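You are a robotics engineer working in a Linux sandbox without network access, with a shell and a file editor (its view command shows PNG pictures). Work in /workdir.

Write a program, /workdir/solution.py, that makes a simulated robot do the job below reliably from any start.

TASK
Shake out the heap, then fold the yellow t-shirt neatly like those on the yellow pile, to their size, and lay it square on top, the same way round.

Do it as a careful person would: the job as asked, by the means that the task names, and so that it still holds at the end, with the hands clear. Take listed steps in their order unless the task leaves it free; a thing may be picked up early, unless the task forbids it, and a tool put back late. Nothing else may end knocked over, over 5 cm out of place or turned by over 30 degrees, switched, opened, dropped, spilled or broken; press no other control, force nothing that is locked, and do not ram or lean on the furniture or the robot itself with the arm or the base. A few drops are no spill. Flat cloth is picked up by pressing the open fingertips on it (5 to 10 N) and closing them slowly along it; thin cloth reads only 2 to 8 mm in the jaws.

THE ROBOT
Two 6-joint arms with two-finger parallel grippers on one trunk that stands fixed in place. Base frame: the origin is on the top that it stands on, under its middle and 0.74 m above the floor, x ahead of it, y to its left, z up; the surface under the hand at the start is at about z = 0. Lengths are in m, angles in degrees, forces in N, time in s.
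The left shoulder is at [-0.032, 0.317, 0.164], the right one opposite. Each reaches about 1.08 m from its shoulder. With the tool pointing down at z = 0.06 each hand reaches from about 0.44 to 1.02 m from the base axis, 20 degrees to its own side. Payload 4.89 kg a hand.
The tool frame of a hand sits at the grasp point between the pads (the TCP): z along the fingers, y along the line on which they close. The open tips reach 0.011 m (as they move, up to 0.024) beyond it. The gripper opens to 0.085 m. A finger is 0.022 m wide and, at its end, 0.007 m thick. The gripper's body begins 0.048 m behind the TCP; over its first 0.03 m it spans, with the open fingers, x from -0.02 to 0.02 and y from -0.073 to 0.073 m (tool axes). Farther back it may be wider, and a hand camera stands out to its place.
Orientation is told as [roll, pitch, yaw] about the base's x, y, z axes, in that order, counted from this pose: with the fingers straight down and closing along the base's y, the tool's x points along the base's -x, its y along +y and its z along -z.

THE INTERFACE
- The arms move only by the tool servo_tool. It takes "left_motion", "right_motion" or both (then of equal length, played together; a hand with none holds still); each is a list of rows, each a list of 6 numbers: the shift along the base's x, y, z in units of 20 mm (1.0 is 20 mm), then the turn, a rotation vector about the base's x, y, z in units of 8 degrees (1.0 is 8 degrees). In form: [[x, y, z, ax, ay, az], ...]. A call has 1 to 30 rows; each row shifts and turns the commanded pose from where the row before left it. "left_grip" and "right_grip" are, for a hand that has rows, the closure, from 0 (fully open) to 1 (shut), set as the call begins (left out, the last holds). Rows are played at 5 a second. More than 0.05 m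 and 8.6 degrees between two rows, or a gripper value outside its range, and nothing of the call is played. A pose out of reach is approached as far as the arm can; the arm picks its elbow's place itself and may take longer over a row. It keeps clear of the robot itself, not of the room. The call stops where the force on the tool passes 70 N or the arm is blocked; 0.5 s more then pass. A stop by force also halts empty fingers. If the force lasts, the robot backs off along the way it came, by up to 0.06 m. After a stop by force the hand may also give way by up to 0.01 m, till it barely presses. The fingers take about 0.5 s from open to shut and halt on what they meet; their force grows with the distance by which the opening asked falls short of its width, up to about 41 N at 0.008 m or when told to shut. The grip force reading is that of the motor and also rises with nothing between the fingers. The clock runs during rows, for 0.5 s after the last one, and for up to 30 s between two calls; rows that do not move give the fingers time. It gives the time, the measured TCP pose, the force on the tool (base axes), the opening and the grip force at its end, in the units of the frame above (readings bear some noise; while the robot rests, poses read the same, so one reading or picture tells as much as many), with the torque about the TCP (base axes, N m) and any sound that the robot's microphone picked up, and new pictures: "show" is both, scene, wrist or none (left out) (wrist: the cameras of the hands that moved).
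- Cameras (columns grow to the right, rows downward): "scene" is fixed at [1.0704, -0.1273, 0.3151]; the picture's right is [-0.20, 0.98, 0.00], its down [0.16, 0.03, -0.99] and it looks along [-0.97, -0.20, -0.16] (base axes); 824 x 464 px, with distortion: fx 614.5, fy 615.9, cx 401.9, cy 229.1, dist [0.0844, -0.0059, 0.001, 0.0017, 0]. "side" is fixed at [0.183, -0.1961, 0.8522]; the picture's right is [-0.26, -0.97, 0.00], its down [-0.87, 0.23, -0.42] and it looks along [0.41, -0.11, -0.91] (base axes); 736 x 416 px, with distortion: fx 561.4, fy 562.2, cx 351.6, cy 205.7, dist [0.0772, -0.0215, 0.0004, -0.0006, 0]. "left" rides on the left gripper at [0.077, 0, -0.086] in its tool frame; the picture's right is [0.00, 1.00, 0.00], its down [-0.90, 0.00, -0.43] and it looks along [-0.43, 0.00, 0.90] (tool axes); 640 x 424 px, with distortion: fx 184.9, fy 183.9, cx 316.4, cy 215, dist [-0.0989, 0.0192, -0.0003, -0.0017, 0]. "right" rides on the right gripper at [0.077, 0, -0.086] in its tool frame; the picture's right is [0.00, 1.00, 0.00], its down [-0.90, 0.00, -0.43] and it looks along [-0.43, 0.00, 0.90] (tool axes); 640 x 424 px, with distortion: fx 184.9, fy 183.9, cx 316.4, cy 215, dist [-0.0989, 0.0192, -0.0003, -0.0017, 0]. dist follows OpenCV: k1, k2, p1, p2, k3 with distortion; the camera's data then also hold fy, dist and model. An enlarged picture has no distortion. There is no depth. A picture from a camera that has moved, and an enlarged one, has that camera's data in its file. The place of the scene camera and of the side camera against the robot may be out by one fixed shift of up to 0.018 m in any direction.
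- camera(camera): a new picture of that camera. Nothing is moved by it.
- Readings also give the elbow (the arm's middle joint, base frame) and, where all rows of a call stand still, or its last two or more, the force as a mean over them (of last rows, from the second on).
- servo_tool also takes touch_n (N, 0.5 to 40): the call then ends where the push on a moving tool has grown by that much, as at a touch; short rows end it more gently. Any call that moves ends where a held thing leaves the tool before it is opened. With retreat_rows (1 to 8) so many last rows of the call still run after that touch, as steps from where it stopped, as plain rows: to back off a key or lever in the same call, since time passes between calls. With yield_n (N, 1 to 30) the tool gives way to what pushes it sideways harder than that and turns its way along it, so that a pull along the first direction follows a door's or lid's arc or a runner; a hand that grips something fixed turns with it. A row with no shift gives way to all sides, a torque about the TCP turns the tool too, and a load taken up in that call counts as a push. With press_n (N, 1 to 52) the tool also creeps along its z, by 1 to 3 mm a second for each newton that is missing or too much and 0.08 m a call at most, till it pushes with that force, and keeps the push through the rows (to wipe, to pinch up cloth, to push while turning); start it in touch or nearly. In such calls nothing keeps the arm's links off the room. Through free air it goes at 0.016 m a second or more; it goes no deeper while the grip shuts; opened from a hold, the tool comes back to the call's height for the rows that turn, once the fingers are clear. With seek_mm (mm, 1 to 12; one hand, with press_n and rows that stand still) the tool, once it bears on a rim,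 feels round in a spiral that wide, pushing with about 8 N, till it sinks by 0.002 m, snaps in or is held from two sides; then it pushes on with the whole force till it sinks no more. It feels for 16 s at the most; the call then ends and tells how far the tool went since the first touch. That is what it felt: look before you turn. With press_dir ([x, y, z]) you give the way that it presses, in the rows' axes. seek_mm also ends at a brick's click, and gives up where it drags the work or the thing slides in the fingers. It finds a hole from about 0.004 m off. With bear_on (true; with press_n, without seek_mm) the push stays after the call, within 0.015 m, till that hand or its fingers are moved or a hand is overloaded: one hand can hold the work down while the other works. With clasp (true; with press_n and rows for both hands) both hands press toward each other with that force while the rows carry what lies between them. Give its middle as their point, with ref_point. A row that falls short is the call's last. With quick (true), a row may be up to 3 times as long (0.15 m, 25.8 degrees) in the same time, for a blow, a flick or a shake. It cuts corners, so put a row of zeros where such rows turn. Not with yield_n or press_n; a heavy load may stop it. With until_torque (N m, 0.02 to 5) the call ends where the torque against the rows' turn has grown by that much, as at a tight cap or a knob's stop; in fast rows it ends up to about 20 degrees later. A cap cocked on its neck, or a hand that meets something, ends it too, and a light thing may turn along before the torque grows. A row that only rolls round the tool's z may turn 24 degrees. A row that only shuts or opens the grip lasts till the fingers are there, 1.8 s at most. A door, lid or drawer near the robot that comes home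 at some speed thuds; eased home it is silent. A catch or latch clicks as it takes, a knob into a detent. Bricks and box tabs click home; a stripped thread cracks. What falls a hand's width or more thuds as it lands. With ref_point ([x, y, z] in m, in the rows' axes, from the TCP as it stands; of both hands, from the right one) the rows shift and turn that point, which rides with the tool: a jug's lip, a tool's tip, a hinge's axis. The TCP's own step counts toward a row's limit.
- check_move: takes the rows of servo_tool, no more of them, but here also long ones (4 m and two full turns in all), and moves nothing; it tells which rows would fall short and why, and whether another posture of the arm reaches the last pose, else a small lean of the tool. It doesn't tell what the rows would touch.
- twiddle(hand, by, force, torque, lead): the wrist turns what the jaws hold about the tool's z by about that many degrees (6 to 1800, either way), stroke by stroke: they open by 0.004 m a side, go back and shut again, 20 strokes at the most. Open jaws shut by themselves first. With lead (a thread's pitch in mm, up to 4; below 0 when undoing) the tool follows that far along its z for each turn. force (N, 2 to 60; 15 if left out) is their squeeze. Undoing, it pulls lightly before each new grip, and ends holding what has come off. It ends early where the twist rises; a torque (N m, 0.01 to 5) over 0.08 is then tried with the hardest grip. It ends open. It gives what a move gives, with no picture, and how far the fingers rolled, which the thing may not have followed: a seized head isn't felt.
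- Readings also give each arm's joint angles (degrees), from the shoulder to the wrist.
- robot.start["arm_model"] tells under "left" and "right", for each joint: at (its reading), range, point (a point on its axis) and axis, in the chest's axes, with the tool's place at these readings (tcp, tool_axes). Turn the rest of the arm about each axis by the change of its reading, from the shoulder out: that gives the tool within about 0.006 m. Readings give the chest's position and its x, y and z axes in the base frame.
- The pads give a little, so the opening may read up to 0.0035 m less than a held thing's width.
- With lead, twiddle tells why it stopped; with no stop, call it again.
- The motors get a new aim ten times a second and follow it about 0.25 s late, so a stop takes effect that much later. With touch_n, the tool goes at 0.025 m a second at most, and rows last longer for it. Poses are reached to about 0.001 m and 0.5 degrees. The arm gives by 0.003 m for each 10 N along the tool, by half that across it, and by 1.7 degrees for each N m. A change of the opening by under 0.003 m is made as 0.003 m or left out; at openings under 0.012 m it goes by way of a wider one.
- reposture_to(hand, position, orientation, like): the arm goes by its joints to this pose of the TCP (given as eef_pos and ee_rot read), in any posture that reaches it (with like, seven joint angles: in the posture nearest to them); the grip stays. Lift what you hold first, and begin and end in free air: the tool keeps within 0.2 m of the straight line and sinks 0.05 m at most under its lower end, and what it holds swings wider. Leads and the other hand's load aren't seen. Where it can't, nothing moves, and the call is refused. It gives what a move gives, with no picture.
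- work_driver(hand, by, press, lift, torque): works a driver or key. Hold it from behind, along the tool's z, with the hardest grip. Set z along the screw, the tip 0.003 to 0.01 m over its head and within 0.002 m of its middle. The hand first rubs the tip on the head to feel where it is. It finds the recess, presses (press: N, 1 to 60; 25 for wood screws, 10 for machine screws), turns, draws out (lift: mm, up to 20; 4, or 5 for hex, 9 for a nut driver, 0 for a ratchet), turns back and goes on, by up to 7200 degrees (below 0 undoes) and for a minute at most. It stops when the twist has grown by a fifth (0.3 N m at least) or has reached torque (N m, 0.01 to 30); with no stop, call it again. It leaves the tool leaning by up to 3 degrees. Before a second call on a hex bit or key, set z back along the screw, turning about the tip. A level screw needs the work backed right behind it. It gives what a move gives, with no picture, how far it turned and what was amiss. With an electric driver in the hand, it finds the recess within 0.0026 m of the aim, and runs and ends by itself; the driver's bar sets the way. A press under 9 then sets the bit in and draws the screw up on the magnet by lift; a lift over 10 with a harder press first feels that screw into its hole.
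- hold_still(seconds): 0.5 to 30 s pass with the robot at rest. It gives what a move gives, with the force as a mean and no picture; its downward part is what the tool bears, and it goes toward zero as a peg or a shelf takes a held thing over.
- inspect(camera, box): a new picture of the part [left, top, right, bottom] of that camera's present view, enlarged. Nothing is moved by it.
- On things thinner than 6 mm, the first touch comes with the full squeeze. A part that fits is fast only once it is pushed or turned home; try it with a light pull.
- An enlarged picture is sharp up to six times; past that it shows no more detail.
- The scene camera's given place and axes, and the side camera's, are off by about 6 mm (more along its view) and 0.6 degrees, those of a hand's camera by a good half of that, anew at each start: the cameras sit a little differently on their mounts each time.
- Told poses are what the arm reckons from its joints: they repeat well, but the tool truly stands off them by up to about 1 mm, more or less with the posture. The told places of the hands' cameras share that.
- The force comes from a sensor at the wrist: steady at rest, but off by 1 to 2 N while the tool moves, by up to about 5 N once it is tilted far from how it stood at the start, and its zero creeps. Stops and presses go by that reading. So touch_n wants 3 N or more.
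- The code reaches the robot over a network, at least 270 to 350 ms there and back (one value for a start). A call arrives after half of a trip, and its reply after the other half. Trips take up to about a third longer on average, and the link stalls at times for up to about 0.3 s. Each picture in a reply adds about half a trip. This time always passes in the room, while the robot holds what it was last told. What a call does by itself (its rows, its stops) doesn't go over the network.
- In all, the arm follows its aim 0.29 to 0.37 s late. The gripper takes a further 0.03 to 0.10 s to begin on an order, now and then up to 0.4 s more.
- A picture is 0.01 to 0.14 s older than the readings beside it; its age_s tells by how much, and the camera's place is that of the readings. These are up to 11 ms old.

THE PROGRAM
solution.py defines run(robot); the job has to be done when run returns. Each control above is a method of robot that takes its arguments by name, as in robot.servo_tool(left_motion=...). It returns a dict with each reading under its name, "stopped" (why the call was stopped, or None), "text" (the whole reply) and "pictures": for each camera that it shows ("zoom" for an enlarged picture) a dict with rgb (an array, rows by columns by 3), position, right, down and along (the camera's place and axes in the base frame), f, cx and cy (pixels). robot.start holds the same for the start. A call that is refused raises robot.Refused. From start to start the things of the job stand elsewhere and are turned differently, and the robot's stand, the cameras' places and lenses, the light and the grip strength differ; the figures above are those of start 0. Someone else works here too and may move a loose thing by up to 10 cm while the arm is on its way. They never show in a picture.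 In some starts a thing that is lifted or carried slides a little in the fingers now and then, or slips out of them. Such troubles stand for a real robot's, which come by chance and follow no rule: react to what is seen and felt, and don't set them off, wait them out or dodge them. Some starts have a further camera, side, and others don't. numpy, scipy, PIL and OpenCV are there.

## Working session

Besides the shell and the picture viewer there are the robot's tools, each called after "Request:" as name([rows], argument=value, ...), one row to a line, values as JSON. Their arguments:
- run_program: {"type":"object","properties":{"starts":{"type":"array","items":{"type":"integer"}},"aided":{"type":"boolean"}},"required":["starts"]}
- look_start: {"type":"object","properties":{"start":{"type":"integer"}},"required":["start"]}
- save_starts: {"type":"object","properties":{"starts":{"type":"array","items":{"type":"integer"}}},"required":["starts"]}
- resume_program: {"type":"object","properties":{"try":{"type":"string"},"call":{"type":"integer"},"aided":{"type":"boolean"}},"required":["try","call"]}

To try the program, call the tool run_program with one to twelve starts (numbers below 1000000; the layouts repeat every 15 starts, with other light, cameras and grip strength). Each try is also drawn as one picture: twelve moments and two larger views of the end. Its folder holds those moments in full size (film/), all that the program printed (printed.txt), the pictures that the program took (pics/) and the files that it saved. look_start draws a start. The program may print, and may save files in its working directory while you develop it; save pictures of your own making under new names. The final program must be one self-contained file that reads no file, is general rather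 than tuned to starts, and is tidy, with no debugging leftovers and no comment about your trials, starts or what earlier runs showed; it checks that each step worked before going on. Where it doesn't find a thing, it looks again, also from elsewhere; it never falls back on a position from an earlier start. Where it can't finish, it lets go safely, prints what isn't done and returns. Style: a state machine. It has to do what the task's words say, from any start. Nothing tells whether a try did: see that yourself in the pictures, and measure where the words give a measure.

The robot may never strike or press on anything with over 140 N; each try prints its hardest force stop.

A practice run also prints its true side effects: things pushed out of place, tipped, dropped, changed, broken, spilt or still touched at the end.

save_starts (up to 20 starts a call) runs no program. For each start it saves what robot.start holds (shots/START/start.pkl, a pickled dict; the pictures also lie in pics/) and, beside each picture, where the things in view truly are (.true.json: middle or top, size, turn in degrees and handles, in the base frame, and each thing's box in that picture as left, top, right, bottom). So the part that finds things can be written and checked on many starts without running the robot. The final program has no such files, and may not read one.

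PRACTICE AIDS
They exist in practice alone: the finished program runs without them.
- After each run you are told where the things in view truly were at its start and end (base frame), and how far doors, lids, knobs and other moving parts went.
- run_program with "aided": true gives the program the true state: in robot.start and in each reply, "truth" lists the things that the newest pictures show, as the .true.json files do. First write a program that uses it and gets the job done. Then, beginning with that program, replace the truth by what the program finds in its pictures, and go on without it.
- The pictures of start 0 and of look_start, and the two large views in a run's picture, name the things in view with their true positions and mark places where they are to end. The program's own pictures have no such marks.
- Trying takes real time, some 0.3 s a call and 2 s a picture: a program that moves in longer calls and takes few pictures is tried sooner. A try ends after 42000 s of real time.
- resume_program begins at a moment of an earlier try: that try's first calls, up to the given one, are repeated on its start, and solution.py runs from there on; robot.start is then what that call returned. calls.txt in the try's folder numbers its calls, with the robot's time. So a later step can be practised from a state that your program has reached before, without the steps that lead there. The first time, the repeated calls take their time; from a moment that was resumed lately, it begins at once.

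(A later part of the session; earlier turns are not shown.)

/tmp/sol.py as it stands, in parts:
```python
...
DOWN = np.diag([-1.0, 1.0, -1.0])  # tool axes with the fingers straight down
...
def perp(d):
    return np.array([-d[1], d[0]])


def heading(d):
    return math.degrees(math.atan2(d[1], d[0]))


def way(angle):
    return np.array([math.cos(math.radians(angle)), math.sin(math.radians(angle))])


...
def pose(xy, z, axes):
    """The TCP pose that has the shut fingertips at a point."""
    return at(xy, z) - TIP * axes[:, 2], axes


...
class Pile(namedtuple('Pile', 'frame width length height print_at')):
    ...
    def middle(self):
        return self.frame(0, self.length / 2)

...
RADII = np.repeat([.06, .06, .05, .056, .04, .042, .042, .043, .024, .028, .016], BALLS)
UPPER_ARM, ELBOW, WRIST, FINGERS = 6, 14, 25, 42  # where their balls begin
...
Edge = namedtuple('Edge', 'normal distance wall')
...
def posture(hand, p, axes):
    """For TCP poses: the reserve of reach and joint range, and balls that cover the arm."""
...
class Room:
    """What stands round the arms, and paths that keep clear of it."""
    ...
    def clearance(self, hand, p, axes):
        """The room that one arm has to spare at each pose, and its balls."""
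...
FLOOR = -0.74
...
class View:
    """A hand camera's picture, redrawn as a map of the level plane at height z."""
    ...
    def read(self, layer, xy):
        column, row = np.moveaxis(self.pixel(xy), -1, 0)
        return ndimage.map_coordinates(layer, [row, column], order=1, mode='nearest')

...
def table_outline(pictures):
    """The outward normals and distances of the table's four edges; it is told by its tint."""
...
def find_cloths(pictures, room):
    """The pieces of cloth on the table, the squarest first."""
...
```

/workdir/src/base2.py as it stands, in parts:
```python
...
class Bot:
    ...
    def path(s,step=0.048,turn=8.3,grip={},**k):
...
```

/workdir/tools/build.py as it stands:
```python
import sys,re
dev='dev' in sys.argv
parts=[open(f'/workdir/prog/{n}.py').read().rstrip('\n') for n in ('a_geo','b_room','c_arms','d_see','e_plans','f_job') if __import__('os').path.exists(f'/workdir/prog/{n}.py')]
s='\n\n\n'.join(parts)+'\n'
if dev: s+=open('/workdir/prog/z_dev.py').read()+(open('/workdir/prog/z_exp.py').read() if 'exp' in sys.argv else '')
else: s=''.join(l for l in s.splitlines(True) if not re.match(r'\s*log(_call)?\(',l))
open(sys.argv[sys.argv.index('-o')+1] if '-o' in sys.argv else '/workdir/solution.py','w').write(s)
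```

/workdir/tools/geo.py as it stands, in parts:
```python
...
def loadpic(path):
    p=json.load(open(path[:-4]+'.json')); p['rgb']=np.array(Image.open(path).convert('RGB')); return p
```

```bash
cd /workdir; python tools/build.py dev -o /tmp/sol.py; cat > /tmp/s5.py <<'E'
import sys,glob,re,time,os,pickle;sys.path.insert(0,'/workdir/tools'); os.chdir('/tmp')
from geo import loadpic
exec(open('/tmp/sol.py').read())
def log(*a): pass
def scores(pictures, normals, limits, s1, s2):
    shades, bands = [], []
    for picture in pictures:
        view, eye = View(picture, (0.3, 0), FLOOR, 2.4, 0.015), np.asarray(picture['position'])
        shades.append(np.log(view.rgb.sum(-1) + 30))
        beyond = (eye[:2] + (view.xy - eye[:2]) * eye[2] / (eye[2] - FLOOR)) @ normals.T - limits
        alone = ndimage.binary_erosion(view.seen, iterations=5) & ((beyond > 0).sum(-1) == 1)
        bands.append(alone[..., None] & (beyond > 0.04) & (beyond < 0.45))
    out=[]
    for k in range(4):
        t=perp(normals[k]); r=[]
        pat=[]
        for s in shades:
            g=np.gradient(cv2.GaussianBlur(s,(0,0),s1))
            pat.append(np.clip(g[0]*t[0]+g[1]*t[1],-s2,s2))
        for i,j in itertools.combinations(range(4),2):
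            m=bands[i][...,k]&bands[j][...,k]
            if m.sum()>300: r.append(f'{i}{j}:{np.corrcoef(pat[i][m],pat[j][m])[0,1]:.2f}')
        out.append(' '.join(r))
    return out
for d in sorted(glob.glob('/workdir/runs/01[67]_*'))+sorted(glob.glob('/workdir/runs/021_*')):
    n=int(d.split('start')[1])
    fs=[f for f in sorted(glob.glob(f'{d}/pics/*.png')) if f[-8:] in('left.png','ight.png') and not f.split('/')[-1].startswith('000')][:4]
    if len(fs)<4: continue
    pics=[loadpic(f) for f in fs]; nm,li=table_outline(pics)
    room=Room(); room.edges=[Edge(a,b,True) for a,b in zip(nm,li)]
    cl=find_cloths(pics,room)
    near=[min(round(float(b-c.middle@a),2) for c in cl) for a,b in zip(nm,li)]
    print(n,n%15,' | '.join(f'{heading(a):.0f} near {c} [{s}]' for a,c,s in zip(nm,near,scores(pics,nm,li,1.5,0.01))))
E
python /tmp/s5.py
```

```text
15 0 46 near 0.19 [01:0.89 02:0.95 03:0.86 12:0.85 13:0.97 23:0.62] | 136 near 0.79 [23:-0.03] | -135 near 0.45 [23:-0.19] | -44 near 0.13 [01:0.17]
16 1 2 near 0.45 [] | 92 near 0.14 [01:0.56 02:0.70 03:0.24 23:-0.05] | -178 near 0.16 [23:0.18] | -88 near 0.78 []
17 2 0 near 0.47 [] | 90 near 0.12 [01:0.55 02:0.67 03:0.44 23:-0.18] | 180 near 0.17 [23:0.29] | -90 near 0.77 []
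18 3 0 near 0.46 [] | 90 near 0.17 [01:0.51 02:0.82 03:0.43 23:0.04] | -180 near 0.18 [23:0.23] | -89 near 0.77 []
19 4 0 near 0.46 [] | 90 near 0.16 [01:0.57 02:0.79 03:0.61 23:0.12] | 180 near 0.2 [23:0.13] | -90 near 0.75 []
20 5 -0 near 0.33 [] | 90 near 0.12 [01:0.33 02:0.83 03:0.77 23:0.32] | 180 near 0.17 [23:0.20] | -90 near 0.78 []
21 6 0 near 0.46 [] | 90 near 0.17 [01:0.55 02:0.69 03:0.51 23:0.08] | -180 near 0.19 [23:0.14] | -89 near 0.78 []
22 7 -0 near 0.36 [] | 90 near 0.14 [01:0.23 02:0.81 03:0.45 23:-0.19] | 180 near 0.17 [23:0.15] | -90 near 0.76 []
23 8 0 near 0.45 [] | 90 near 0.18 [01:0.57 02:0.77 03:0.53 23:0.01] | -180 near 0.18 [23:0.27] | -89 near 0.77 []
24 9 0 near 0.35 [] | 90 near 0.12 [01:0.57 02:0.77 03:0.52 23:0.08] | 180 near 0.17 [23:0.19] | -90 near 0.76 []
25 10 0 near 0.35 [] | 90 near 0.15 [01:0.53 02:0.83 03:0.66 23:-0.02] | -180 near 0.19 [23:0.09] | -89 near 0.77 []
26 11 0 near 0.36 [] | 90 near 0.18 [01:0.54 02:0.77 03:0.75 23:-0.05] | 180 near 0.19 [23:0.15] | -90 near 0.77 []
27 12 -0 near 0.36 [] | 90 near 0.18 [01:0.49 02:0.64 03:0.58 23:-0.02] | 180 near 0.17 [23:0.03] | -90 near 0.77 []
28 13 0 near 0.33 [] | 90 near 0.12 [01:0.49 02:0.89 03:0.52 23:0.05] | 180 near 0.19 [23:0.12] | -90 near 0.76 []
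29 14 0 near 0.4 [] | 90 near 0.17 [01:0.56 02:0.78 03:0.80 23:0.14] | 180 near 0.17 [23:0.03] | -90 near 0.77 []
30 0 45 near 0.19 [01:0.41 02:0.91 03:0.73 12:0.64 13:0.82 23:0.38] | 135 near 0.77 [23:-0.22] | -135 near 0.45 [23:-0.19] | -45 near 0.14 [01:0.24]
32 2 1 near 0.47 [] | 91 near 0.13 [01:0.58 02:0.83 03:0.32 23:-0.10] | -179 near 0.16 [23:0.24] | -89 near 0.77 []
37 7 0 near 0.35 [] | 90 near 0.13 [01:0.37 02:0.80 03:0.20 23:-0.02] | 180 near 0.17 [23:0.32] | -90 near 0.8 []
45 0 46 near 0.19 [01:0.50 02:0.73 03:0.64 12:0.71 13:0.92 23:0.51] | 136 near 0.79 [] | -135 near 0.45 [13:0.10 23:-0.06] | -44 near 0.15 [01:0.30]
47 2 0 near 0.47 [] | 90 near 0.12 [01:0.55 02:0.86 03:0.27 23:-0.06] | 180 near 0.16 [23:0.25] | -90 near 0.78 []
52 7 -0 near 0.35 [] | 90 near 0.14 [01:0.29 02:0.60 03:0.21 23:-0.02] | 180 near 0.18 [23:0.18] | -90 near 0.78 []
60 0 46 near 0.19 [01:0.88 02:0.97 03:0.87 12:0.85 13:0.97 23:0.63] | 136 near 0.76 [23:-0.09] | -135 near 0.45 [23:-0.18] | -44 near 0.15 [01:0.21]
67 7 0 near 0.35 [] | 90 near 0.13 [01:0.37 02:0.92 03:0.44 23:0.01] | 180 near 0.16 [23:0.10] | -90 near 0.77 []
75 0 46 near 0.19 [01:0.46 02:0.92 03:0.62 12:0.73 13:0.84 23:0.31] | 136 near 0.76 [23:0.10] | -135 near 0.45 [13:0.39 23:-0.27] | -44 near 0.15 [01:0.29]
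150 0 45 near 0.15 [01:0.49 02:0.95 03:0.48 12:0.41 13:0.95 23:0.44] | 135 near 0.23 [] | -135 near 0.43 [] | -45 near 0.14 [01:0.42 02:0.94 03:0.42 12:0.40 13:0.98 23:0.41]
151 1 0 near 0.46 [01:-0.21] | 90 near 0.15 [01:0.50 02:0.58 03:0.28 23:-0.00] | 180 near 0.19 [23:0.12] | -90 near 0.77 []
152 2 0 near 0.48 [01:-0.19] | 90 near 0.12 [01:0.31 02:0.44 03:0.37 23:-0.03] | 180 near 0.16 [23:0.19] | -90 near 0.77 []
153 3 0 near 0.46 [01:-0.12] | 90 near 0.17 [01:0.32 02:0.57 23:0.17] | 180 near 0.18 [23:0.08] | -90 near 0.77 []
154 4 0 near 0.46 [01:-0.04] | 90 near 0.16 [01:0.35 02:0.71 23:0.09] | -180 near 0.19 [23:0.23] | -89 near 0.76 []
155 5 0 near 0.33 [01:0.12] | 90 near 0.13 [01:0.41 02:0.53 23:0.20] | -180 near 0.16 [23:0.27] | -89 near 0.76 []
156 6 0 near 0.47 [01:0.02] | 90 near 0.18 [01:0.38 02:0.49 23:0.06] | 180 near 0.19 [23:0.15] | -90 near 0.75 []
157 7 0 near 0.34 [01:0.12] | 90 near 0.13 [01:-0.10 02:0.64 23:-0.02] | 180 near 0.17 [23:0.11] | -90 near 0.75 []
159 9 0 near 0.36 [01:-0.09] | 90 near 0.15 [01:0.48 02:0.70 23:0.15] | -180 near 0.18 [23:0.14] | -89 near 0.76 []
161 11 0 near 0.36 [01:-0.02] | 90 near 0.18 [01:0.32 02:0.38 23:0.16] | -180 near 0.18 [23:0.23] | -89 near 0.77 []
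163 13 0 near 0.36 [01:0.08] | 90 near 0.13 [01:0.29 02:0.60 23:-0.09] | 180 near 0.19 [23:0.13] | -90 near 0.76 []
164 14 1 near 0.42 [01:-0.09] | 91 near 0.19 [01:0.23 02:0.72 23:-0.16] | -179 near 0.13 [23:0.18] | -89 near 0.77 []
```

```bash
cd /workdir; python - <<'E'
from PIL import Image
import glob
fs=['start0/pics/000_scene.png','start0/pics/000_side.png']+[f for f in sorted(glob.glob('runs/016_start15/pics/*.png')) if f[-8:] in('left.png','ight.png') and '/000' not in f][:4]
W=Image.new('RGB',(1500,1270))
for i,f in enumerate(fs):
    im=Image.open(f); im.thumbnail((750,424)); W.paste(im,((i%2)*750,(i//2)*423))
W.save('/tmp/l0.png')
E
python - <<'E'
import pickle,numpy as np
r=pickle.load(open('/tmp/rooms.pkl','rb'))
for n in (15,30,22,17): print(n,[(np.round(e[0],2).tolist(),round(float(e[1]),3),bool(e[2])) for e in r[n][0]],r[n][1])
E
```

```text
15 [([0.7, 0.71], 0.388, False), ([-0.71, 0.7], 0.72, True), ([-0.7, -0.71], 0.416, True), ([0.71, -0.7], 0.788, True)] [array([0.18612219, 0.09520257]), array([ 0.49291652, -0.43563766])]
30 [([0.71, 0.71], 0.392, False), ([-0.71, 0.71], 0.704, True), ([-0.71, -0.71], 0.404, True), ([0.71, -0.71], 0.792, True)] [array([0.1913605 , 0.09581191]), array([ 0.49011221, -0.43064026])]
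22 [([1.0, -0.01], 0.656, True), ([0.01, 1.0], 0.552, False), ([-1.0, 0.01], 0.132, False), ([-0.01, -1.0], 0.936, True)] [array([ 0.03209653, -0.17244042]), array([0.30101576, 0.40965324])]
17 [([1.0, 0.0], 0.736, True), ([0.0, 1.0], 0.496, False), ([-1.0, 0.0], 0.048, False), ([-0.0, -1.0], 0.992, True)] [array([ 0.12241288, -0.22643631]), array([0.26218462, 0.3722    ])]
```

View /tmp/l0.png

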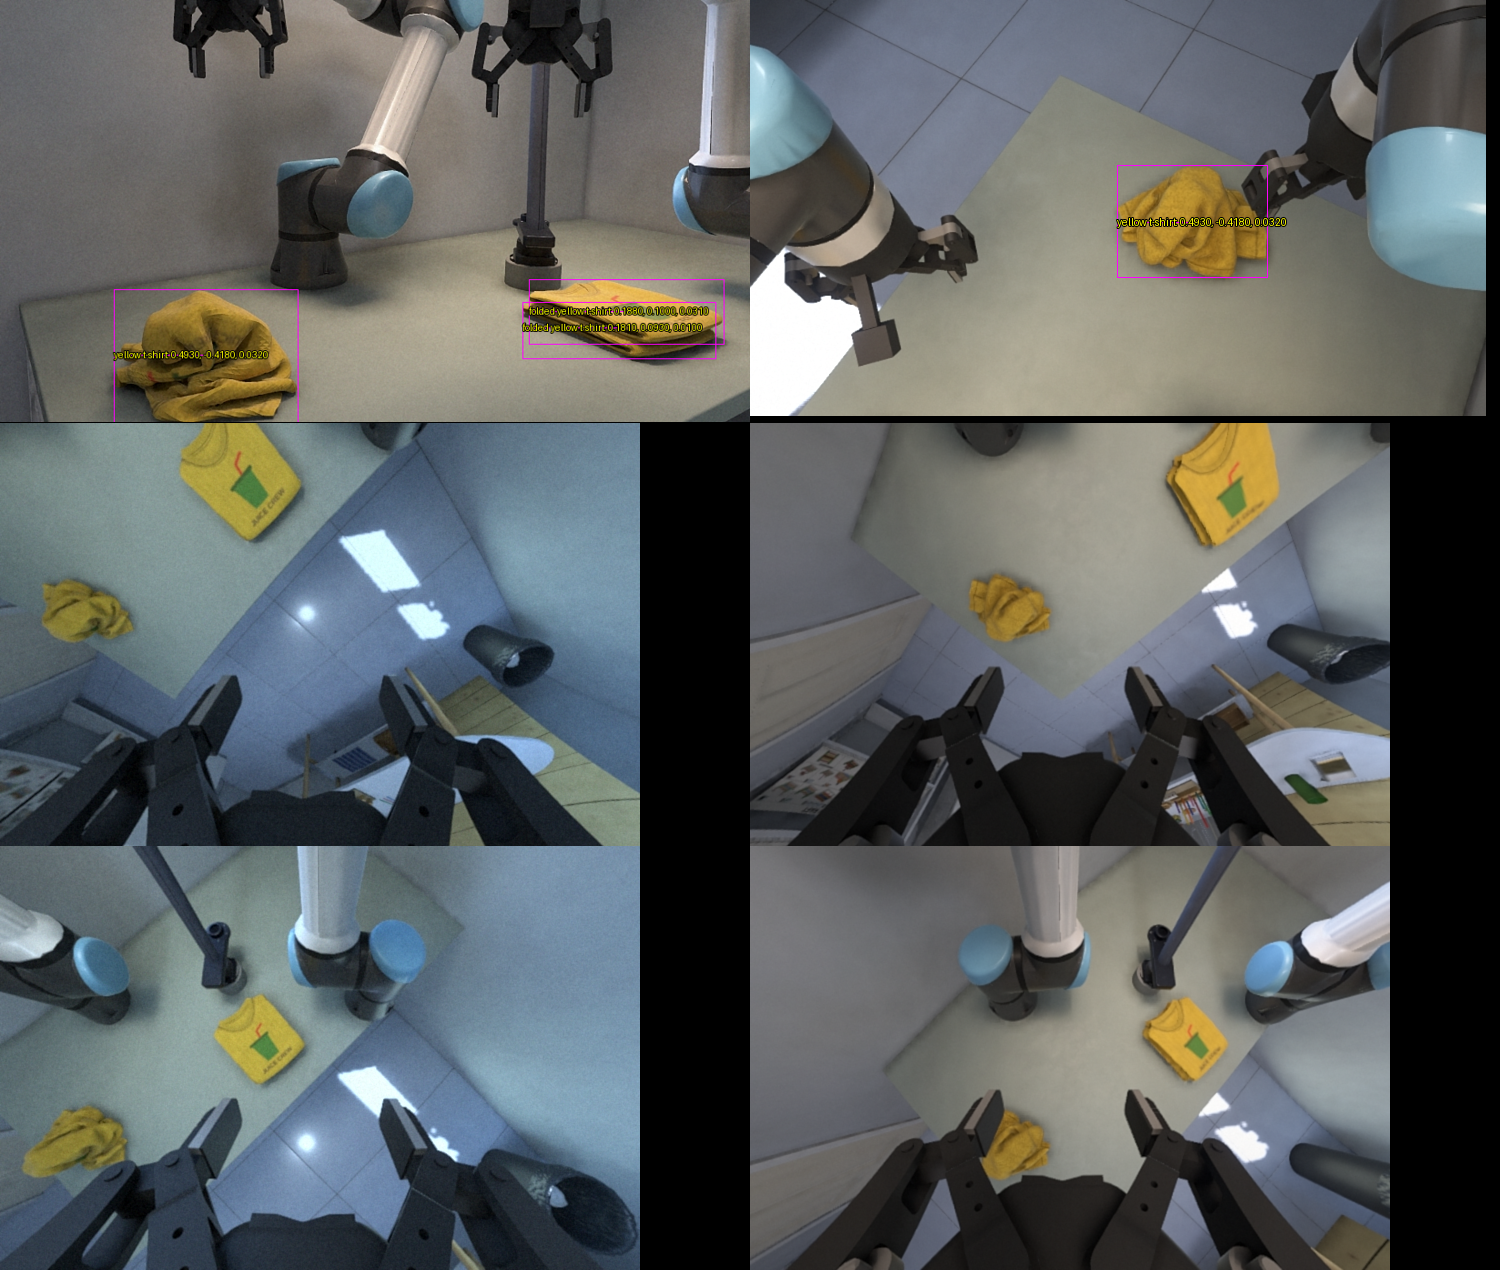

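```bash
cd /workdir; grep -n -B2 -A1 "TEXT\|TROUBLE" runs/021_start15[0267]/log.txt | grep -v TRUTH | cut -c1-520 | head -150; ls runs/021_start157; head -c 1500 runs/021_start157/calls.txt
```

```text
runs/021_start150/log.txt-1-== SURVEY 0.0
runs/021_start150/log.txt-2-#1 t=2.2 stopped in row 8 (right hand): the arm was blocked (forearm on something outside); the com l=[0.432,0.177,0.379] [-1,-8,0] w=0.0853 F=[0,0,1] r=[0.432,-0.346,0.386] [0,-8,0] w=0.0853 F=[0,0,0]
runs/021_start150/log.txt:3:!! TROUBLE Trouble('stopped in row 8 (right hand): the arm was blocked (forearm on something outside); the commanded pose is now the measured one')
runs/021_start150/log.txt-4-== SURVEY 2.2
runs/021_start150/log.txt-5-#2 t=3.8 stopped in row 3 (right hand): the arm was blocked (forearm on something outside); the com l=[0.43,0.21,0.388] [-1,-8,0] w=0.0853 F=[0,0,0] r=[0.431,-0.346,0.39] [0,-8,-1] w=0.0853 F=[0,0,0]
runs/021_start150/log.txt:6:!! TROUBLE Trouble('stopped in row 3 (right hand): the arm was blocked (forearm on something outside); the commanded pose is now the measured one')
runs/021_start150/log.txt-7-== SURVEY 3.8
runs/021_start150/log.txt-8-#3 t=5.2 stopped in row 2 (right hand): the arm was blocked (forearm on something outside); the com l=[0.431,0.208,0.387] [-1,-8,0] w=0.0853 F=[-1,0,1] r=[0.431,-0.347,0.391] [0,-7,-1] w=0.0853 F=[0,0,0]
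runs/021_start150/log.txt:9:!! TROUBLE Trouble('stopped in row 2 (right hand): the arm was blocked (forearm on something outside); the commanded pose is now the measured one')
runs/021_start150/log.txt-10-== SURVEY 5.2
runs/021_start150/log.txt-11-#4 t=6.6 stopped in row 2 (right hand): the arm was blocked (forearm on something outside); the com l=[0.43,0.21,0.389] [-1,-8,0] w=0.0853 F=[0,1,0] r=[0.431,-0.346,0.391] [0,-8,-1] w=0.0853 F=[0,0,0]
runs/021_start150/log.txt:12:!! TROUBLE Trouble('stopped in row 2 (right hand): the arm was blocked (forearm on something outside); the commanded pose is now the measured one')
runs/021_start150/log.txt-13-== SURVEY 6.6
runs/021_start150/log.txt-14-#5 t=8.2 stopped in row 3 (right hand): the arm was blocked (forearm on something outside); the com l=[0.428,0.242,0.397] [-1,-8,0] w=0.0853 F=[0,0,1] r=[0.431,-0.345,0.395] [0,-8,-1] w=0.0853 F=[0,0,0]
runs/021_start150/log.txt:15:!! TROUBLE Trouble('stopped in row 3 (right hand): the arm was blocked (forearm on something outside); the commanded pose is now the measured one')
runs/021_start150/log.txt-16-#6 t=9.6 stopped in row 2 (right hand): the arm was blocked (forearm on something outside); the com l=[0.428,0.242,0.394] [-1,-8,0] w=0.0853 F=[0,1,0] r=[0.431,-0.346,0.392] [0,-7,-2] w=0.0853 F=[0,0,0]
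--
runs/021_start152/log.txt-137-#65 t=176.4  l=[0.19,-0.06,0.175] [0,0,-64] w=0.0473 F=[1,0,0] r=[0.266,-0.642,0.269] [0,0,0] w=0.0848 F=[0,0,0]
runs/021_start152/log.txt:138:   TEXT clock: 176.4
runs/021_start152/log.txt-139-left_eef_pos: [0.1898, -0.0598, 0.175]
--
runs/021_start152/log.txt-146-left_elbow: [0.0679, 0.393, 0.588]
runs/021_start152/log.txt-147-left hand out of reach, approached as far as the arm can: row 17 (row 17: the arm would meet the other arm; sho
runs/021_start152/log.txt:148:!! TROUBLE Trouble('the left arm fell short')
runs/021_start152/log.txt-149-== SHAKE 176.4
--
runs/021_start156/log.txt-48-#19 t=49.2  l=[0.488,0.268,0.384] [0,0,22] w=0.0044 F=[-1,-2,0] r=[0.518,-0.201,0.383] [0,0,6] w=0.0036 F=[-1,2,0]
runs/021_start156/log.txt-49-#20 t=51.3 stopped in row 6 (right hand): the force on the tool passed its limit at 134 N (the readin l=[0.669,0.275,0.37] [0,0,22] w=0.0044 F=[-1,-1,1] r=[0.696,-0.183,0.371] [0,0,6] w=0.0036 F=[-1,1,0]
runs/021_start156/log.txt:50:!! TROUBLE Trouble('stopped in row 6 (right hand): the force on the tool passed its limit at 134 N (the readings are from after the stop); the commanded pose is now the measured one')
runs/021_start156/log.txt-51-#21 t=55.7  l=[0.425,0.26,0.04] [0,0,24] w=0.0044 F=[0,0,1] r=[0.469,-0.178,0.039] [0,0,8] w=0.0036 F=[0,-1,0]
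--
runs/021_start156/log.txt-62-#29 t=74.4  l=[0.488,0.268,0.384] [0,0,26] w=0.0032 F=[0,-4,1] r=[0.518,-0.203,0.383] [0,0,18] w=0.0044 F=[0,2,0]
runs/021_start156/log.txt-63-#30 t=76.6 stopped in row 7 (right hand): the force on the tool passed its limit at 185 N (the readin l=[0.674,0.275,0.358] [0,0,25] w=0.0032 F=[-2,-2,2] r=[0.698,-0.184,0.363] [-1,-2,18] w=0.0044 F=[0,2,0]
runs/021_start156/log.txt:64:!! TROUBLE Trouble('stopped in row 7 (right hand): the force on the tool passed its limit at 185 N (the readings are from after the stop); the commanded pose is now the measured one')
runs/021_start156/log.txt-65-#31 t=80.9  l=[0.422,0.263,0.041] [0,0,28] w=0.0032 F=[0,-1,1] r=[0.472,-0.18,0.041] [0,0,21] w=0.0044 F=[0,0,1]
--
runs/021_start156/log.txt-77-#40 t=102.2  l=[0.488,0.276,0.383] [0,0,6] w=0.0036 F=[0,-2,0] r=[0.517,-0.209,0.383] [0,0,-2] w=0.0044 F=[0,2,0]
runs/021_start156/log.txt-78-#41 t=104.3 stopped in row 6 (right hand): the force on the tool passed its limit at 129 N (the readin l=[0.667,0.281,0.37] [0,0,6] w=0.0036 F=[0,-2,0] r=[0.697,-0.192,0.372] [0,0,-2] w=0.0044 F=[0,1,-2]
runs/021_start156/log.txt:79:!! TROUBLE Trouble('stopped in row 6 (right hand): the force on the tool passed its limit at 129 N (the readings are from after the stop); the commanded pose is now the measured one')
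runs/021_start156/log.txt-80-#42 t=108.7  l=[0.418,0.273,0.04] [0,0,9] w=0.0036 F=[-1,-1,1] r=[0.476,-0.191,0.039] [0,0,2] w=0.0044 F=[1,1,1]
--
runs/021_start156/log.txt-91-#50 t=131.6  l=[0.488,0.281,0.383] [0,0,26] w=0.0036 F=[0,-3,1] r=[0.519,-0.214,0.384] [0,0,1] w=0.0047 F=[0,2,-1]
runs/021_start156/log.txt-92-#51 t=133.7 stopped in row 6 (right hand): the force on the tool passed its limit at 127 N (the readin l=[0.668,0.287,0.369] [0,0,26] w=0.0036 F=[0,-2,0] r=[0.697,-0.198,0.371] [0,0,1] w=0.0047 F=[-5,2,2]
runs/021_start156/log.txt:93:!! TROUBLE Trouble('stopped in row 6 (right hand): the force on the tool passed its limit at 127 N (the readings are from after the stop); the commanded pose is now the measured one')
runs/021_start156/log.txt-94-#52 t=138.0  l=[0.408,0.271,0.04] [0,0,31] w=0.0036 F=[-1,-1,1] r=[0.483,-0.193,0.04] [0,0,6] w=0.0047 F=[-1,1,0]
--
runs/021_start156/log.txt-106-#61 t=162.7  l=[0.488,0.285,0.383] [0,0,0] w=0.0032 F=[0,-4,0] r=[0.519,-0.218,0.383] [0,0,10] w=0.0044 F=[0,4,-1]
runs/021_start156/log.txt-107-#62 t=164.7 stopped in row 6 (right hand): the force on the tool passed its limit at 138 N (the readin l=[0.666,0.291,0.371] [0,0,0] w=0.0032 F=[-1,-3,0] r=[0.695,-0.2,0.374] [0,0,10] w=0.0044 F=[-3,3,1]
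runs/021_start156/log.txt:108:!! TROUBLE Trouble('stopped in row 6 (right hand): the force on the tool passed its limit at 138 N (the readings are from after the stop); the commanded pose is now the measured one')
runs/021_start156/log.txt-109-#63 t=169.1  l=[0.403,0.27,0.041] [0,0,6] w=0.0032 F=[-1,-1,2] r=[0.492,-0.196,0.039] [0,0,17] w=0.004 F=[-1,1,0]
--
runs/021_start156/log.txt-121-#72 t=190.1  l=[0.488,0.284,0.383] [0,0,11] w=0.0036 F=[0,-4,1] r=[0.52,-0.218,0.384] [0,0,15] w=0.0044 F=[-1,3,0]
runs/021_start156/log.txt-122-#73 t=192.2 stopped in row 6 (right hand): the force on the tool passed its limit at 118 N (the readin l=[0.667,0.29,0.37] [0,0,11] w=0.0036 F=[-1,-2,1] r=[0.694,-0.201,0.372] [0,0,16] w=0.0044 F=[0,1,0]
runs/021_start156/log.txt:123:!! TROUBLE Trouble('stopped in row 6 (right hand): the force on the tool passed its limit at 118 N (the readings are from after the stop); the commanded pose is now the measured one')
runs/021_start156/log.txt-124-#74 t=196.4  l=[0.394,0.269,0.041] [0,0,20] w=0.0036 F=[-1,-1,2] r=[0.499,-0.197,0.04] [0,0,24] w=0.0044 F=[-1,0,0]
--
runs/021_start156/log.txt-136-#83 t=217.2  l=[0.488,0.283,0.383] [0,0,4] w=0.0032 F=[0,-4,1] r=[0.519,-0.217,0.384] [0,0,23] w=0.0044 F=[-1,3,0]
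runs/021_start156/log.txt-137-#84 t=219.2 stopped in row 6 (right hand): the force on the tool passed its limit at 157 N (the readin l=[0.664,0.289,0.372] [0,0,4] w=0.0032 F=[-1,-2,2] r=[0.695,-0.199,0.374] [0,0,22] w=0.0044 F=[-14,0,6]
runs/021_start156/log.txt:138:!! TROUBLE Trouble('stopped in row 6 (right hand): the force on the tool passed its limit at 157 N (the readings are from after the stop); the commanded pose is now the measured one')
runs/021_start156/log.txt-139-#85 t=223.5  l=[0.39,0.262,0.04] [0,0,15] w=0.0032 F=[-1,-1,1] r=[0.509,-0.198,0.04] [0,0,33] w=0.0044 F=[0,1,0]
--
runs/021_start156/log.txt-151-#94 t=244.2  l=[0.488,0.285,0.383] [0,0,9] w=0.0036 F=[-1,-2,1] r=[0.52,-0.219,0.383] [0,0,6] w=0.004 F=[-1,3,-1]
runs/021_start156/log.txt-152-#95 t=246.3 stopped in row 6 (right hand): the force on the tool passed its limit at 119 N (the readin l=[0.665,0.292,0.37] [0,0,9] w=0.0036 F=[-1,-2,0] r=[0.695,-0.202,0.373] [0,0,6] w=0.004 F=[-4,2,-1]
runs/021_start156/log.txt:153:!! TROUBLE Trouble('stopped in row 6 (right hand): the force on the tool passed its limit at 119 N (the readings are from after the stop); the commanded pose is now the measured one')
runs/021_start156/log.txt-154-#96 t=250.6  l=[0.386,0.258,0.041] [0,0,20] w=0.0036 F=[-1,-1,1] r=[0.51,-0.205,0.039] [0,1,18] w=0.004 F=[0,0,1]
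--
runs/021_start156/log.txt-166-#105 t=275.5  l=[0.487,0.286,0.384] [0,0,23] w=0.0047 F=[-1,-3,1] r=[0.518,-0.218,0.384] [0,1,-33] w=0.0036 F=[-1,3,0]
runs/021_start156/log.txt-167-#106 t=277.6 stopped in row 6 (right hand): the force on the tool passed its limit at 122 N (the readin l=[0.666,0.291,0.37] [0,0,24] w=0.0044 F=[-2,-2,0] r=[0.697,-0.2,0.372] [0,0,-34] w=0.0036 F=[0,2,-2]
runs/021_start156/log.txt:168:!! TROUBLE Trouble('stopped in row 6 (right hand): the force on the tool passed its limit at 122 N (the readings are from after the stop); the commanded pose is now the measured one')
runs/021_start156/log.txt-169-#107 t=282.0  l=[0.377,0.252,0.04] [0,0,35] w=0.0044 F=[0,-1,1] r=[0.506,-0.208,0.039] [0,0,-22] w=0.0036 F=[0,1,1]
--
runs/021_start157/log.txt-137-#71 t=198.8  l=[0.35,0.681,0.279] [0,0,0] w=0.0325 F=[0,0,0] r=[0.35,0.318,0.549] [30,-14,-7] w=0.0043 F=[0,0,1]
runs/021_start157/log.txt-138-#72 t=200.4  l=[0.349,0.681,0.279] [0,0,0] w=0.0325 F=[0,0,0] r=[0.35,0.303,0.452] [15,-15,-5] w=0.0043 F=[-1,0,0]
runs/021_start157/log.txt:139:   TEXT clock: 200.4
runs/021_start157/log.txt-140-left_eef_pos: [0.3494, 0.6813, 0.2787]
--
runs/021_start157/log.txt-150-right_force: [-0.9, -0.4, 0.5]
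runs/021_start157/log.txt-151-righ
runs/021_start157/log.txt:152:!! TROUBLE Trouble('the right arm fell short')
runs/021_start157/log.txt-153-#73 t=207.4  l=[0.35,0.681,0.284] [0,0,0] w=0.0325 F=[0,0,-1] r=[-0.027,-0.161,0.152] [0,0,78] w=0.0041 F=[0,0,0]
--
runs/021_start157/log.txt-166-#83 t=229.0  l=[0.055,-0.178,0.058] [0,0,78] w=0.0476 F=[0,2,5] r=[0.2,-0.8,0.279] [0,0,0] w=0.0853 F=[0,0,0]
runs/021_start157/log.txt-167-#84 t=230.6 stopped in row 1 (left hand): the force on the tool passed its limit at 70 N (the readings l=[0.055,-0.178,0.061] [0,0,78] w=0.0 F=[0,2,3] r=[0.2,-0.8,0.279] [0,0,0] w=0.0853 F=[0,0,0]
runs/021_start157/log.txt:168:!! TROUBLE Trouble('stopped in row 1 (left hand): the force on the tool passed its limit at 70 N (the readings are from after the stop); the commanded pose is now the measured one')
runs/021_start157/log.txt-169-#85 t=232.6  l=[0.055,-0.177,0.12] [0,0,78] w=0.0319 F=[0,0,-1] r=[0.2,-0.8,0.279] [0,0,0] w=0.0853 F=[0,0,0]
--
runs/021_start157/log.txt-178-#91 t=254.3  l=[0.42,0.479,0.279] [0,0,0] w=0.0853 F=[0,0,0] r=[0.351,0.318,0.55] [30,-14,-6] w=0.002 F=[-1,-1,0]
runs/021_start157/log.txt-179-#92 t=256.1  l=[0.42,0.48,0.279] [0,0,0] w=0.0853 F=[0,0,0] r=[0.353,0.369,0.55] [31,-14,-6] w=0.002 F=[0,-1,1]
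runs/021_start157/log.txt:180:   TEXT clock: 256.1
runs/021_start157/log.txt-181-left_eef_pos: [0.4205, 0.4796, 0.279]
--
runs/021_start157/log.txt-191-right_force: [-0.3, -0.9, 1.2]
runs/021_start157/log.txt-192-
runs/021_start157/log.txt:193:!! TROUBLE Trouble('the right arm fell short')
runs/021_start157/log.txt-194-#93 t=263.1  l=[0.42,0.48,0.286] [0,0,0] w=0.0853 F=[1,0,-1] r=[-0.16,-0.177,0.07] [0,0,56] w=0.002 F=[0,0,0]
--
runs/021_start157/log.txt-207-#103 t=282.1  l=[0.35,0.679,0.278] [0,0,0] w=0.0853 F=[0,0,-1] r=[-0.027,-0.161,0.06] [0,0,78] w=0.0473 F=[0,-1,2]
runs/021_start157/log.txt-208-#104 t=283.8  l=[0.35,0.679,0.278] [0,0,0] w=0.0853 F=[0,0,0] r=[-0.027,-0.161,0.061] [0,0,78] w=0.0 F=[0,-1,5]
runs/021_start157/log.txt:209:!! TROUBLE Trouble('the cloth is not in the fingers')
runs/021_start157/log.txt-210-#105 t=286.6  l=[0.35,0.679,0.278] [0,0,0] w=0.0853 F=[0,0,0] r=[-0.027,-0.161,0.119] [0,0,78] w=0.0319 F=[0,0,0]
calls.txt
film
film.png
log.txt
pics
printed.txt
solution.py
1 2.5 s servo_tool
2 5.0 s servo_tool
3 8.8 s servo_tool
4 9.2 s inspect
5 14.1 s servo_tool
6 14.4 s inspect
7 18.6 s servo_tool
8 20.4 s servo_tool
9 24.7 s servo_tool
10 27.2 s servo_tool
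11 31.2 s servo_tool
12 33.2 s servo_tool
13 36.2 s servo_tool
14 36.6 s inspect
15 40.4 s servo_tool
16 42.2 s servo_tool
17 45.4 s servo_tool
18 47.3 s servo_tool
19 49.3 s servo_tool
20 53.9 s servo_tool
21 56.1 s servo_tool
22 59.3 s servo_tool
23 59.7 s inspect
24 63.3 s servo_tool
25 69.3 s servo_tool
26 72.9 s servo_tool
27 74.6 s servo_tool
28 76.6 s servo_tool
29 81.4 s servo_tool
30 83.4 s servo_tool
31 86.5 s servo_tool
32 86.8 s inspect
33 90.9 s servo_tool
34 92.5 s servo_tool
35 94.0 s servo_tool
36 97.0 s servo_tool
37 99.0 s servo_tool
38 102.0 s servo_tool
39 102.3 s inspect
40 106.0 s servo_tool
41 107.5 s servo_tool
42 110.5 s servo_tool
43 113.4 s servo_tool
44 116.2 s servo_tool
45 116.6 s inspect
46 121.0 s servo_tool
47 122.6 s servo_tool
48 128.6 s servo_tool
49 133.8 s servo_tool
50 136.3 s servo_tool
51 142.9 s servo_tool
52 143.2 s inspect
53 145.9 s servo_tool
54 146.3 s inspect
55 150.9 s servo_tool
56 153.3 s servo_tool
57 155.7 s servo_tool
58 161.2 s servo_tool
59 165.8 s servo_tool
60 167.8 s servo_tool
61 171.9 s servo_tool
62 172.2 s inspect
63 173.7 s servo_tool
64 174.1 s inspect
65 179.0 s servo_tool
66 180.6 s servo_tool
67 182.2 s servo_tool
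68 183.8 s servo_tool
69 186.6 s servo_tool
70 193.2 s servo_tool
71 198.8 s servo_tool
72 200.4 s servo_tool
```

```bash
cd /workdir; sed -n 130,150p runs/021_start152/log.txt | cut -c1-330; sed -n 134,153p runs/021_start157/log.txt | cut -c1-330; sed -n 175,194p runs/021_start157/log.txt | cut -c1-300; grep -i "short\|reach" runs/021_start15[27]/printed.txt | cut -c1-600; cat > /tmp/g1.py <<'E'
import os; os.chdir('/tmp')
exec(open('/tmp/sol.py').read())
def P(p,r): return (np.array(p,float),Rotation.from_euler('xyz',r,degrees=True).as_matrix()@DOWN)
def g(l,r):
    bl=posture('left',l[0][None],l[1][None]); br=posture('right',r[0][None],r[1][None])
    d=norm(bl[1][0][:,None]-br[1][0][None],axis=2)-RADII[:,None]-RADII
    i,j=np.unravel_index(d.argmin(),d.shape)
    print('reserve',bl[0].round(3),br[0].round(3),'gap',d.min().round(3),i,j,'elbows',bl[1][0][ELBOW].round(3),br[1][0][ELBOW].round(3), Room().clearance('left',l[0][None],l[1][None])[0].round(3),Room().clearance('right',r[0][None],r[1][None])[0].round(3))
g(P([0.19,-0.06,0.175],[0,0,-64]),P([0.266,-0.642,0.269],[0,0,0]))
g(P([0.35,0.681,0.279],[0,0,0]),P([0.35,0.318,0.549],[30,-14,-7]))
g(P([0.35,0.681,0.279],[0,0,0]),P([0.35,0.303,0.452],[15,-15,-5]))
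g(P([0.42,0.48,0.279],[0,0,0]),P([0.351,0.318,0.55],[30,-14,-6]))
g(P([0.42,0.48,0.279],[0,0,0]),P([0.353,0.369,0.55],[31,-14,-6]))
E
python /tmp/g1.py
```

```text
   TRUTH {'name': 'folded yellow t-shirt','centre': [0.12,-0.236,0.031],'size': [0.189,0.229,0.021],'yaw': -96.0,'tilt': 0,'foot_top_z': [0.021,0.042]}
   check [-0.0182, -0.0267, 0.0019, -0.0046] -0.0127 0.1326 0.1457 0.8696 1.2267
== SHAKE 168.7
#63 t=170.5  l=[0.499,-0.099,0.278] [0,0,0] w=0.0323 F=[0,0,0] r=[0.176,-0.155,0.356] [-14,7,-3] w=0.0848 F=[0,0,-1]
#64 inspect
   TRUTH {'name': 'yellow t-shirt','centre': [0.143,-0.243,0.057],'corners': [[0.061,-0.152,0.05],[0.059,-0.32,0.065],[0.249,-0.314,0.028],[0.243,-0.153,0.021]],'top_z': 0.088,'own_corners': [[0.256,-0.208,0.032],[0.247,-0.274,0.056],[0.147,-0.307,0.06],[0.123,-0.199,0.068]],'lies_open': 0.24,'neck': [0.228,-0.254,0.056]}
   TRUTH {'name': 'folded yellow t-shirt','centre': [0.12,-0.236,0.031],'size': [0.189,0.229,0.021],'yaw': -96.0,'tilt': 0,'foot_top_z': [0.021,0.042]}
#65 t=176.4  l=[0.19,-0.06,0.175] [0,0,-64] w=0.0473 F=[1,0,0] r=[0.266,-0.642,0.269] [0,0,0] w=0.0848 F=[0,0,0]
   TEXT clock: 176.4
left_eef_pos: [0.1898, -0.0598, 0.175]
left_ee_rot: [0.3, 0.2, -64.1]
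left_force: [0.6, 0.1, 0.3]
left_moment: [-0.04, 0.08, -0.02]
left_grip_width: 0.0473
left_finger_force: 0.1
left_joint angles: [59.4, 3.7, 0.0, 112.2, 115.7, 90.3, -4.7]
left_elbow: [0.0679, 0.393, 0.588]
left hand out of reach, approached as far as the arm can: row 17 (row 17: the arm would meet the other arm; sho
!! TROUBLE Trouble('the left arm fell short')
== SHAKE 176.4
#66 t=179.1  l=[0.179,-0.152,0.357] [-13,7,-3] w=0.0853 F=[1,-1,1] r=[0.2,-0.801,0.281] [0,0,0] w=0.0848 F=[0,0,1]
#68 t=183.8  l=[0.35,0.681,0.279] [0,0,0] w=0.0325 F=[0,0,0] r=[-0.028,-0.162,0.076] [0,0,77] w=0.0473 F=[-1,0,4]
#69 t=186.6  l=[0.35,0.681,0.278] [0,0,0] w=0.0325 F=[1,0,0] r=[-0.028,-0.162,0.076] [0,0,77] w=0.0049 F=[-2,0,6]
#70 t=193.2  l=[0.35,0.681,0.279] [0,0,0] w=0.0325 F=[0,0,0] r=[0.351,0.318,0.55] [30,-14,-7] w=0.0043 F=[-1,0,1]
#71 t=198.8  l=[0.35,0.681,0.279] [0,0,0] w=0.0325 F=[0,0,0] r=[0.35,0.318,0.549] [30,-14,-7] w=0.0043 F=[0,0,1]
#72 t=200.4  l=[0.349,0.681,0.279] [0,0,0] w=0.0325 F=[0,0,0] r=[0.35,0.303,0.452] [15,-15,-5] w=0.0043 F=[-1,0,0]
   TEXT clock: 200.4
left_eef_pos: [0.3494, 0.6813, 0.2787]
left_ee_rot: [0.1, 0.0, -0.2]
left_force: [0.4, 0.3, 0.1]
left_moment: [-0.04, 0.05, -0.01]
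left_grip_width: 0.0325
left_finger_force: 0.0
left_joint angles: [-62.1, -16.8, 0.0, 114.2, 97.5, 90.1, -62.3]
left_elbow: [0.009, 0.3079, 0.5711]
right_eef_pos: [0.3495, 0.303, 0.4524]
right_ee_rot: [15.3, -14.8, -5.1]
right_force: [-0.9, -0.4, 0.5]
righ
!! TROUBLE Trouble('the right arm fell short')
#73 t=207.4  l=[0.35,0.681,0.284] [0,0,0] w=0.0325 F=[0,0,-1] r=[-0.027,-0.161,0.152] [0,0,78] w=0.0041 F=[0,0,0]
#88 t=244.5  l=[0.42,0.479,0.279] [0,0,0] w=0.0853 F=[0,0,0] r=[-0.162,-0.178,0.029] [-1,0,56] w=0.0484 F=[-1,-4,20]
#89 t=246.1  l=[0.42,0.479,0.279] [0,0,0] w=0.0853 F=[0,0,0] r=[-0.162,-0.178,0.03] [0,0,57] w=0.0476 F=[-1,-1,10]
#90 t=247.9  l=[0.42,0.479,0.279] [0,0,0] w=0.0853 F=[0,0,0] r=[-0.162,-0.178,0.032] [0,0,57] w=0.002 F=[0,0,8]
#91 t=254.3  l=[0.42,0.479,0.279] [0,0,0] w=0.0853 F=[0,0,0] r=[0.351,0.318,0.55] [30,-14,-6] w=0.002 F=[-1,-1,0]
#92 t=256.1  l=[0.42,0.48,0.279] [0,0,0] w=0.0853 F=[0,0,0] r=[0.353,0.369,0.55] [31,-14,-6] w=0.002 F=[0,-1,1]
   TEXT clock: 256.1
left_eef_pos: [0.4205, 0.4796, 0.279]
left_ee_rot: [-0.1, -0.2, -0.2]
left_force: [-0.3, 0.3, -0.3]
left_moment: [-0.04, -0.05, -0.01]
left_grip_width: 0.0853
left_finger_force: 0.1
left_joint angles: [-31.0, -20.7, 0.0, 116.7, 96.0, 89.8, -31.2]
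left_elbow: [-0.0649, 0.3361, 0.5609]
right_eef_pos: [0.3528, 0.369, 0.55]
right_ee_rot: [30.6, -14.4, -6.4]
right_force: [-0.3, -0.9, 1.2]

!! TROUBLE Trouble('the right arm fell short')
#93 t=263.1  l=[0.42,0.48,0.286] [0,0,0] w=0.0853 F=[1,0,-1] r=[-0.16,-0.177,0.07] [0,0,56] w=0.002 F=[0,0,0]
runs/021_start152/printed.txt:SHAKE: the left arm fell short
runs/021_start157/printed.txt:SHAKE: the right arm fell short
runs/021_start157/printed.txt:SHAKE: the right arm fell short
reserve [0.143] [0.109] gap 0.051 32 16 elbows [0.05  0.384 0.588] [ 0.023 -0.201  0.528] [0.124] [0.109]
reserve [0.138] [0.027] gap 0.047 16 38 elbows [0.027 0.299 0.571] [ 0.147 -0.227  0.534] [0.124] [0.027]
reserve [0.138] [0.04] gap 0.043 12 38 elbows [0.027 0.299 0.571] [ 0.146 -0.214  0.527] [0.124] [0.04]
reserve [0.13] [0.026] gap 0.046 29 43 elbows [-0.055  0.319  0.561] [ 0.148 -0.227  0.533] [0.124] [0.026]
reserve [0.13] [-0.006] gap 0.004 29 43 elbows [-0.055  0.319  0.561] [ 0.18  -0.157  0.477] [0.124] [-0.006]
```

```bash
cd /workdir; cat > /tmp/g2.py <<'E'
import os,pickle; os.chdir('/tmp')
exec(open('/tmp/sol.py').read())
rooms=pickle.load(open('/tmp/rooms.pkl','rb'))
def P(p,r): return (np.array(p,float),Rotation.from_euler('xyz',r,degrees=True).as_matrix()@DOWN)
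def w(hand,pose,n,d):
    b=posture(hand,pose[0][None],pose[1][None])[1][0]; g=d-b[:,:2]@np.array(n)-RADII
    return round(float(g[UPPER_ARM:].min()),3),int(g[UPPER_ARM:].argmin()+UPPER_ARM)
for k in (15,30,45,60,75): print(k,rooms[k][0][2])
n=way(-135)
for p,r in (([0.3525,-0.4365,0.3694],[0,0,0]),([0.432,-0.346,0.386],[0,-8,0]),([0.42,-0.26,0.42],[0,0,0]),([0.47,-0.26,0.42],[0,0,0]),([0.47,-0.4365,0.37],[0,0,0]),([0.41,-0.35,0.395],[0,0,0]),([0.33,-0.26,0.42],[0,32,0]),([0.47,-0.33,0.42],[0,0,0]),([0.47,-0.19,0.42],[0,0,0]),([0.33,-0.33,0.42],[0,32,0]),([0.33,-0.19,0.42],[0,32,0])):
    print(p,r,w('right',P(p,r),n,0.41))
print(w('right',P([0.698,-0.184,0.363],[0,0,18]),way(0),0.744),w('left',P([0.674,0.275,0.358],[0,0,25]),way(0),0.744))
E
python /tmp/g2.py; for s in 0 15 30 45 60 75 150; do grep -h "right_eef_pos\|left_eef_pos" runs/*_start$s/printed.txt | head -2; done; grep -h -m1 "^#1 " runs/021_*/log.txt | cut -c1-200; ls shots | head -50
```

```text
15 (array([-0.70090926, -0.71325045]), np.float64(0.4160000000000017), True)
30 (array([-0.70710678, -0.70710678]), np.float64(0.4040000000000017), True)
45 (array([-0.70090926, -0.71325045]), np.float64(0.4120000000000017), True)
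60 (array([-0.70090926, -0.71325045]), np.float64(0.4160000000000017), True)
75 (array([-0.70090926, -0.71325045]), np.float64(0.4040000000000017), True)
[0.3525, -0.4365, 0.3694] [0, 0, 0] (0.066, 17)
[0.432, -0.346, 0.386] [0, -8, 0] (0.026, 17)
[0.42, -0.26, 0.42] [0, 0, 0] (0.033, 14)
[0.47, -0.26, 0.42] [0, 0, 0] (0.069, 14)
[0.47, -0.4365, 0.37] [0, 0, 0] (0.081, 17)
[0.41, -0.35, 0.395] [0, 0, 0] (0.035, 17)
[0.33, -0.26, 0.42] [0, 32, 0] (0.074, 14)
[0.47, -0.33, 0.42] [0, 0, 0] (0.067, 14)
[0.47, -0.19, 0.42] [0, 0, 0] (0.085, 14)
[0.33, -0.33, 0.42] [0, 32, 0] (0.071, 14)
[0.33, -0.19, 0.42] [0, 32, 0] (0.091, 14)
(-0.006, 31) (0.018, 31)
#1 t=2.2 stopped in row 8 (right hand): the arm was blocked (forearm on something outside); the com l=[0.432,0.177,0.379] [-1,-8,0] w=0.0853 F=[0,0,1] r=[0.432,-0.346,0.386] [0,-8,0] w=0.0853 F=[0,0,0
#1 t=2.2  l=[0.42,0.26,0.42] [0,-10,0] w=0.0853 F=[1,0,0] r=[0.419,-0.26,0.421] [0,-10,0] w=0.0853 F=[1,-1,0]
#1 t=3.0  l=[0.42,0.26,0.42] [0,-10,0] w=0.0853 F=[0,0,-2] r=[0.421,-0.26,0.42] [0,-10,0] w=0.0853 F=[0,0,0]
#1 t=2.7  l=[0.42,0.26,0.42] [0,-10,0] w=0.0853 F=[0,1,1] r=[0.42,-0.26,0.42] [0,-10,0] w=0.0853 F=[0,0,0]
#1 t=2.5  l=[0.419,0.26,0.42] [0,-10,0] w=0.0852 F=[0,1,0] r=[0.42,-0.26,0.42] [0,-10,0] w=0.0852 F=[0,0,0]
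#1 t=2.4  l=[0.42,0.259,0.419] [0,-10,0] w=0.0853 F=[1,0,-1] r=[0.42,-0.261,0.42] [0,-10,0] w=0.0853 F=[0,1,0]
#1 t=2.3  l=[0.42,0.26,0.421] [0,-10,0] w=0.0851 F=[0,0,0] r=[0.419,-0.26,0.42] [0,-10,0] w=0.0851 F=[0,0,0]
#1 t=2.5  l=[0.42,0.26,0.42] [0,-10,0] w=0.0853 F=[0,0,-1] r=[0.419,-0.26,0.42] [0,-10,0] w=0.0853 F=[-1,1,0]
#1 t=2.7  l=[0.42,0.26,0.42] [0,-10,0] w=0.0851 F=[0,0,0] r=[0.42,-0.26,0.42] [0,-10,0] w=0.0851 F=[0,0,0]
#1 t=3.3  l=[0.42,0.26,0.42] [0,-10,0] w=0.0852 F=[0,0,0] r=[0.421,-0.26,0.42] [0,-10,0] w=0.0852 F=[0,0,0]
#1 t=2.4  l=[0.419,0.26,0.42] [0,-10,0] w=0.0851 F=[-1,0,0] r=[0.42,-0.26,0.42] [0,-10,0] w=0.0851 F=[0,1,0]
#1 t=2.4  l=[0.42,0.26,0.42] [0,-10,0] w=0.0853 F=[0,0,0] r=[0.419,-0.26,0.42] [0,-10,0] w=0.0853 F=[1,0,-2]
0
1
10
100
1000
1001
1005
101
102
11
12
13
14
15
16
17
18
2
3
30
31
4
45
46
5
50001
50002
6
60
7
777777
8
9
999990
999999grep: runs/*_start0/printed.txt: No such file or directory
```

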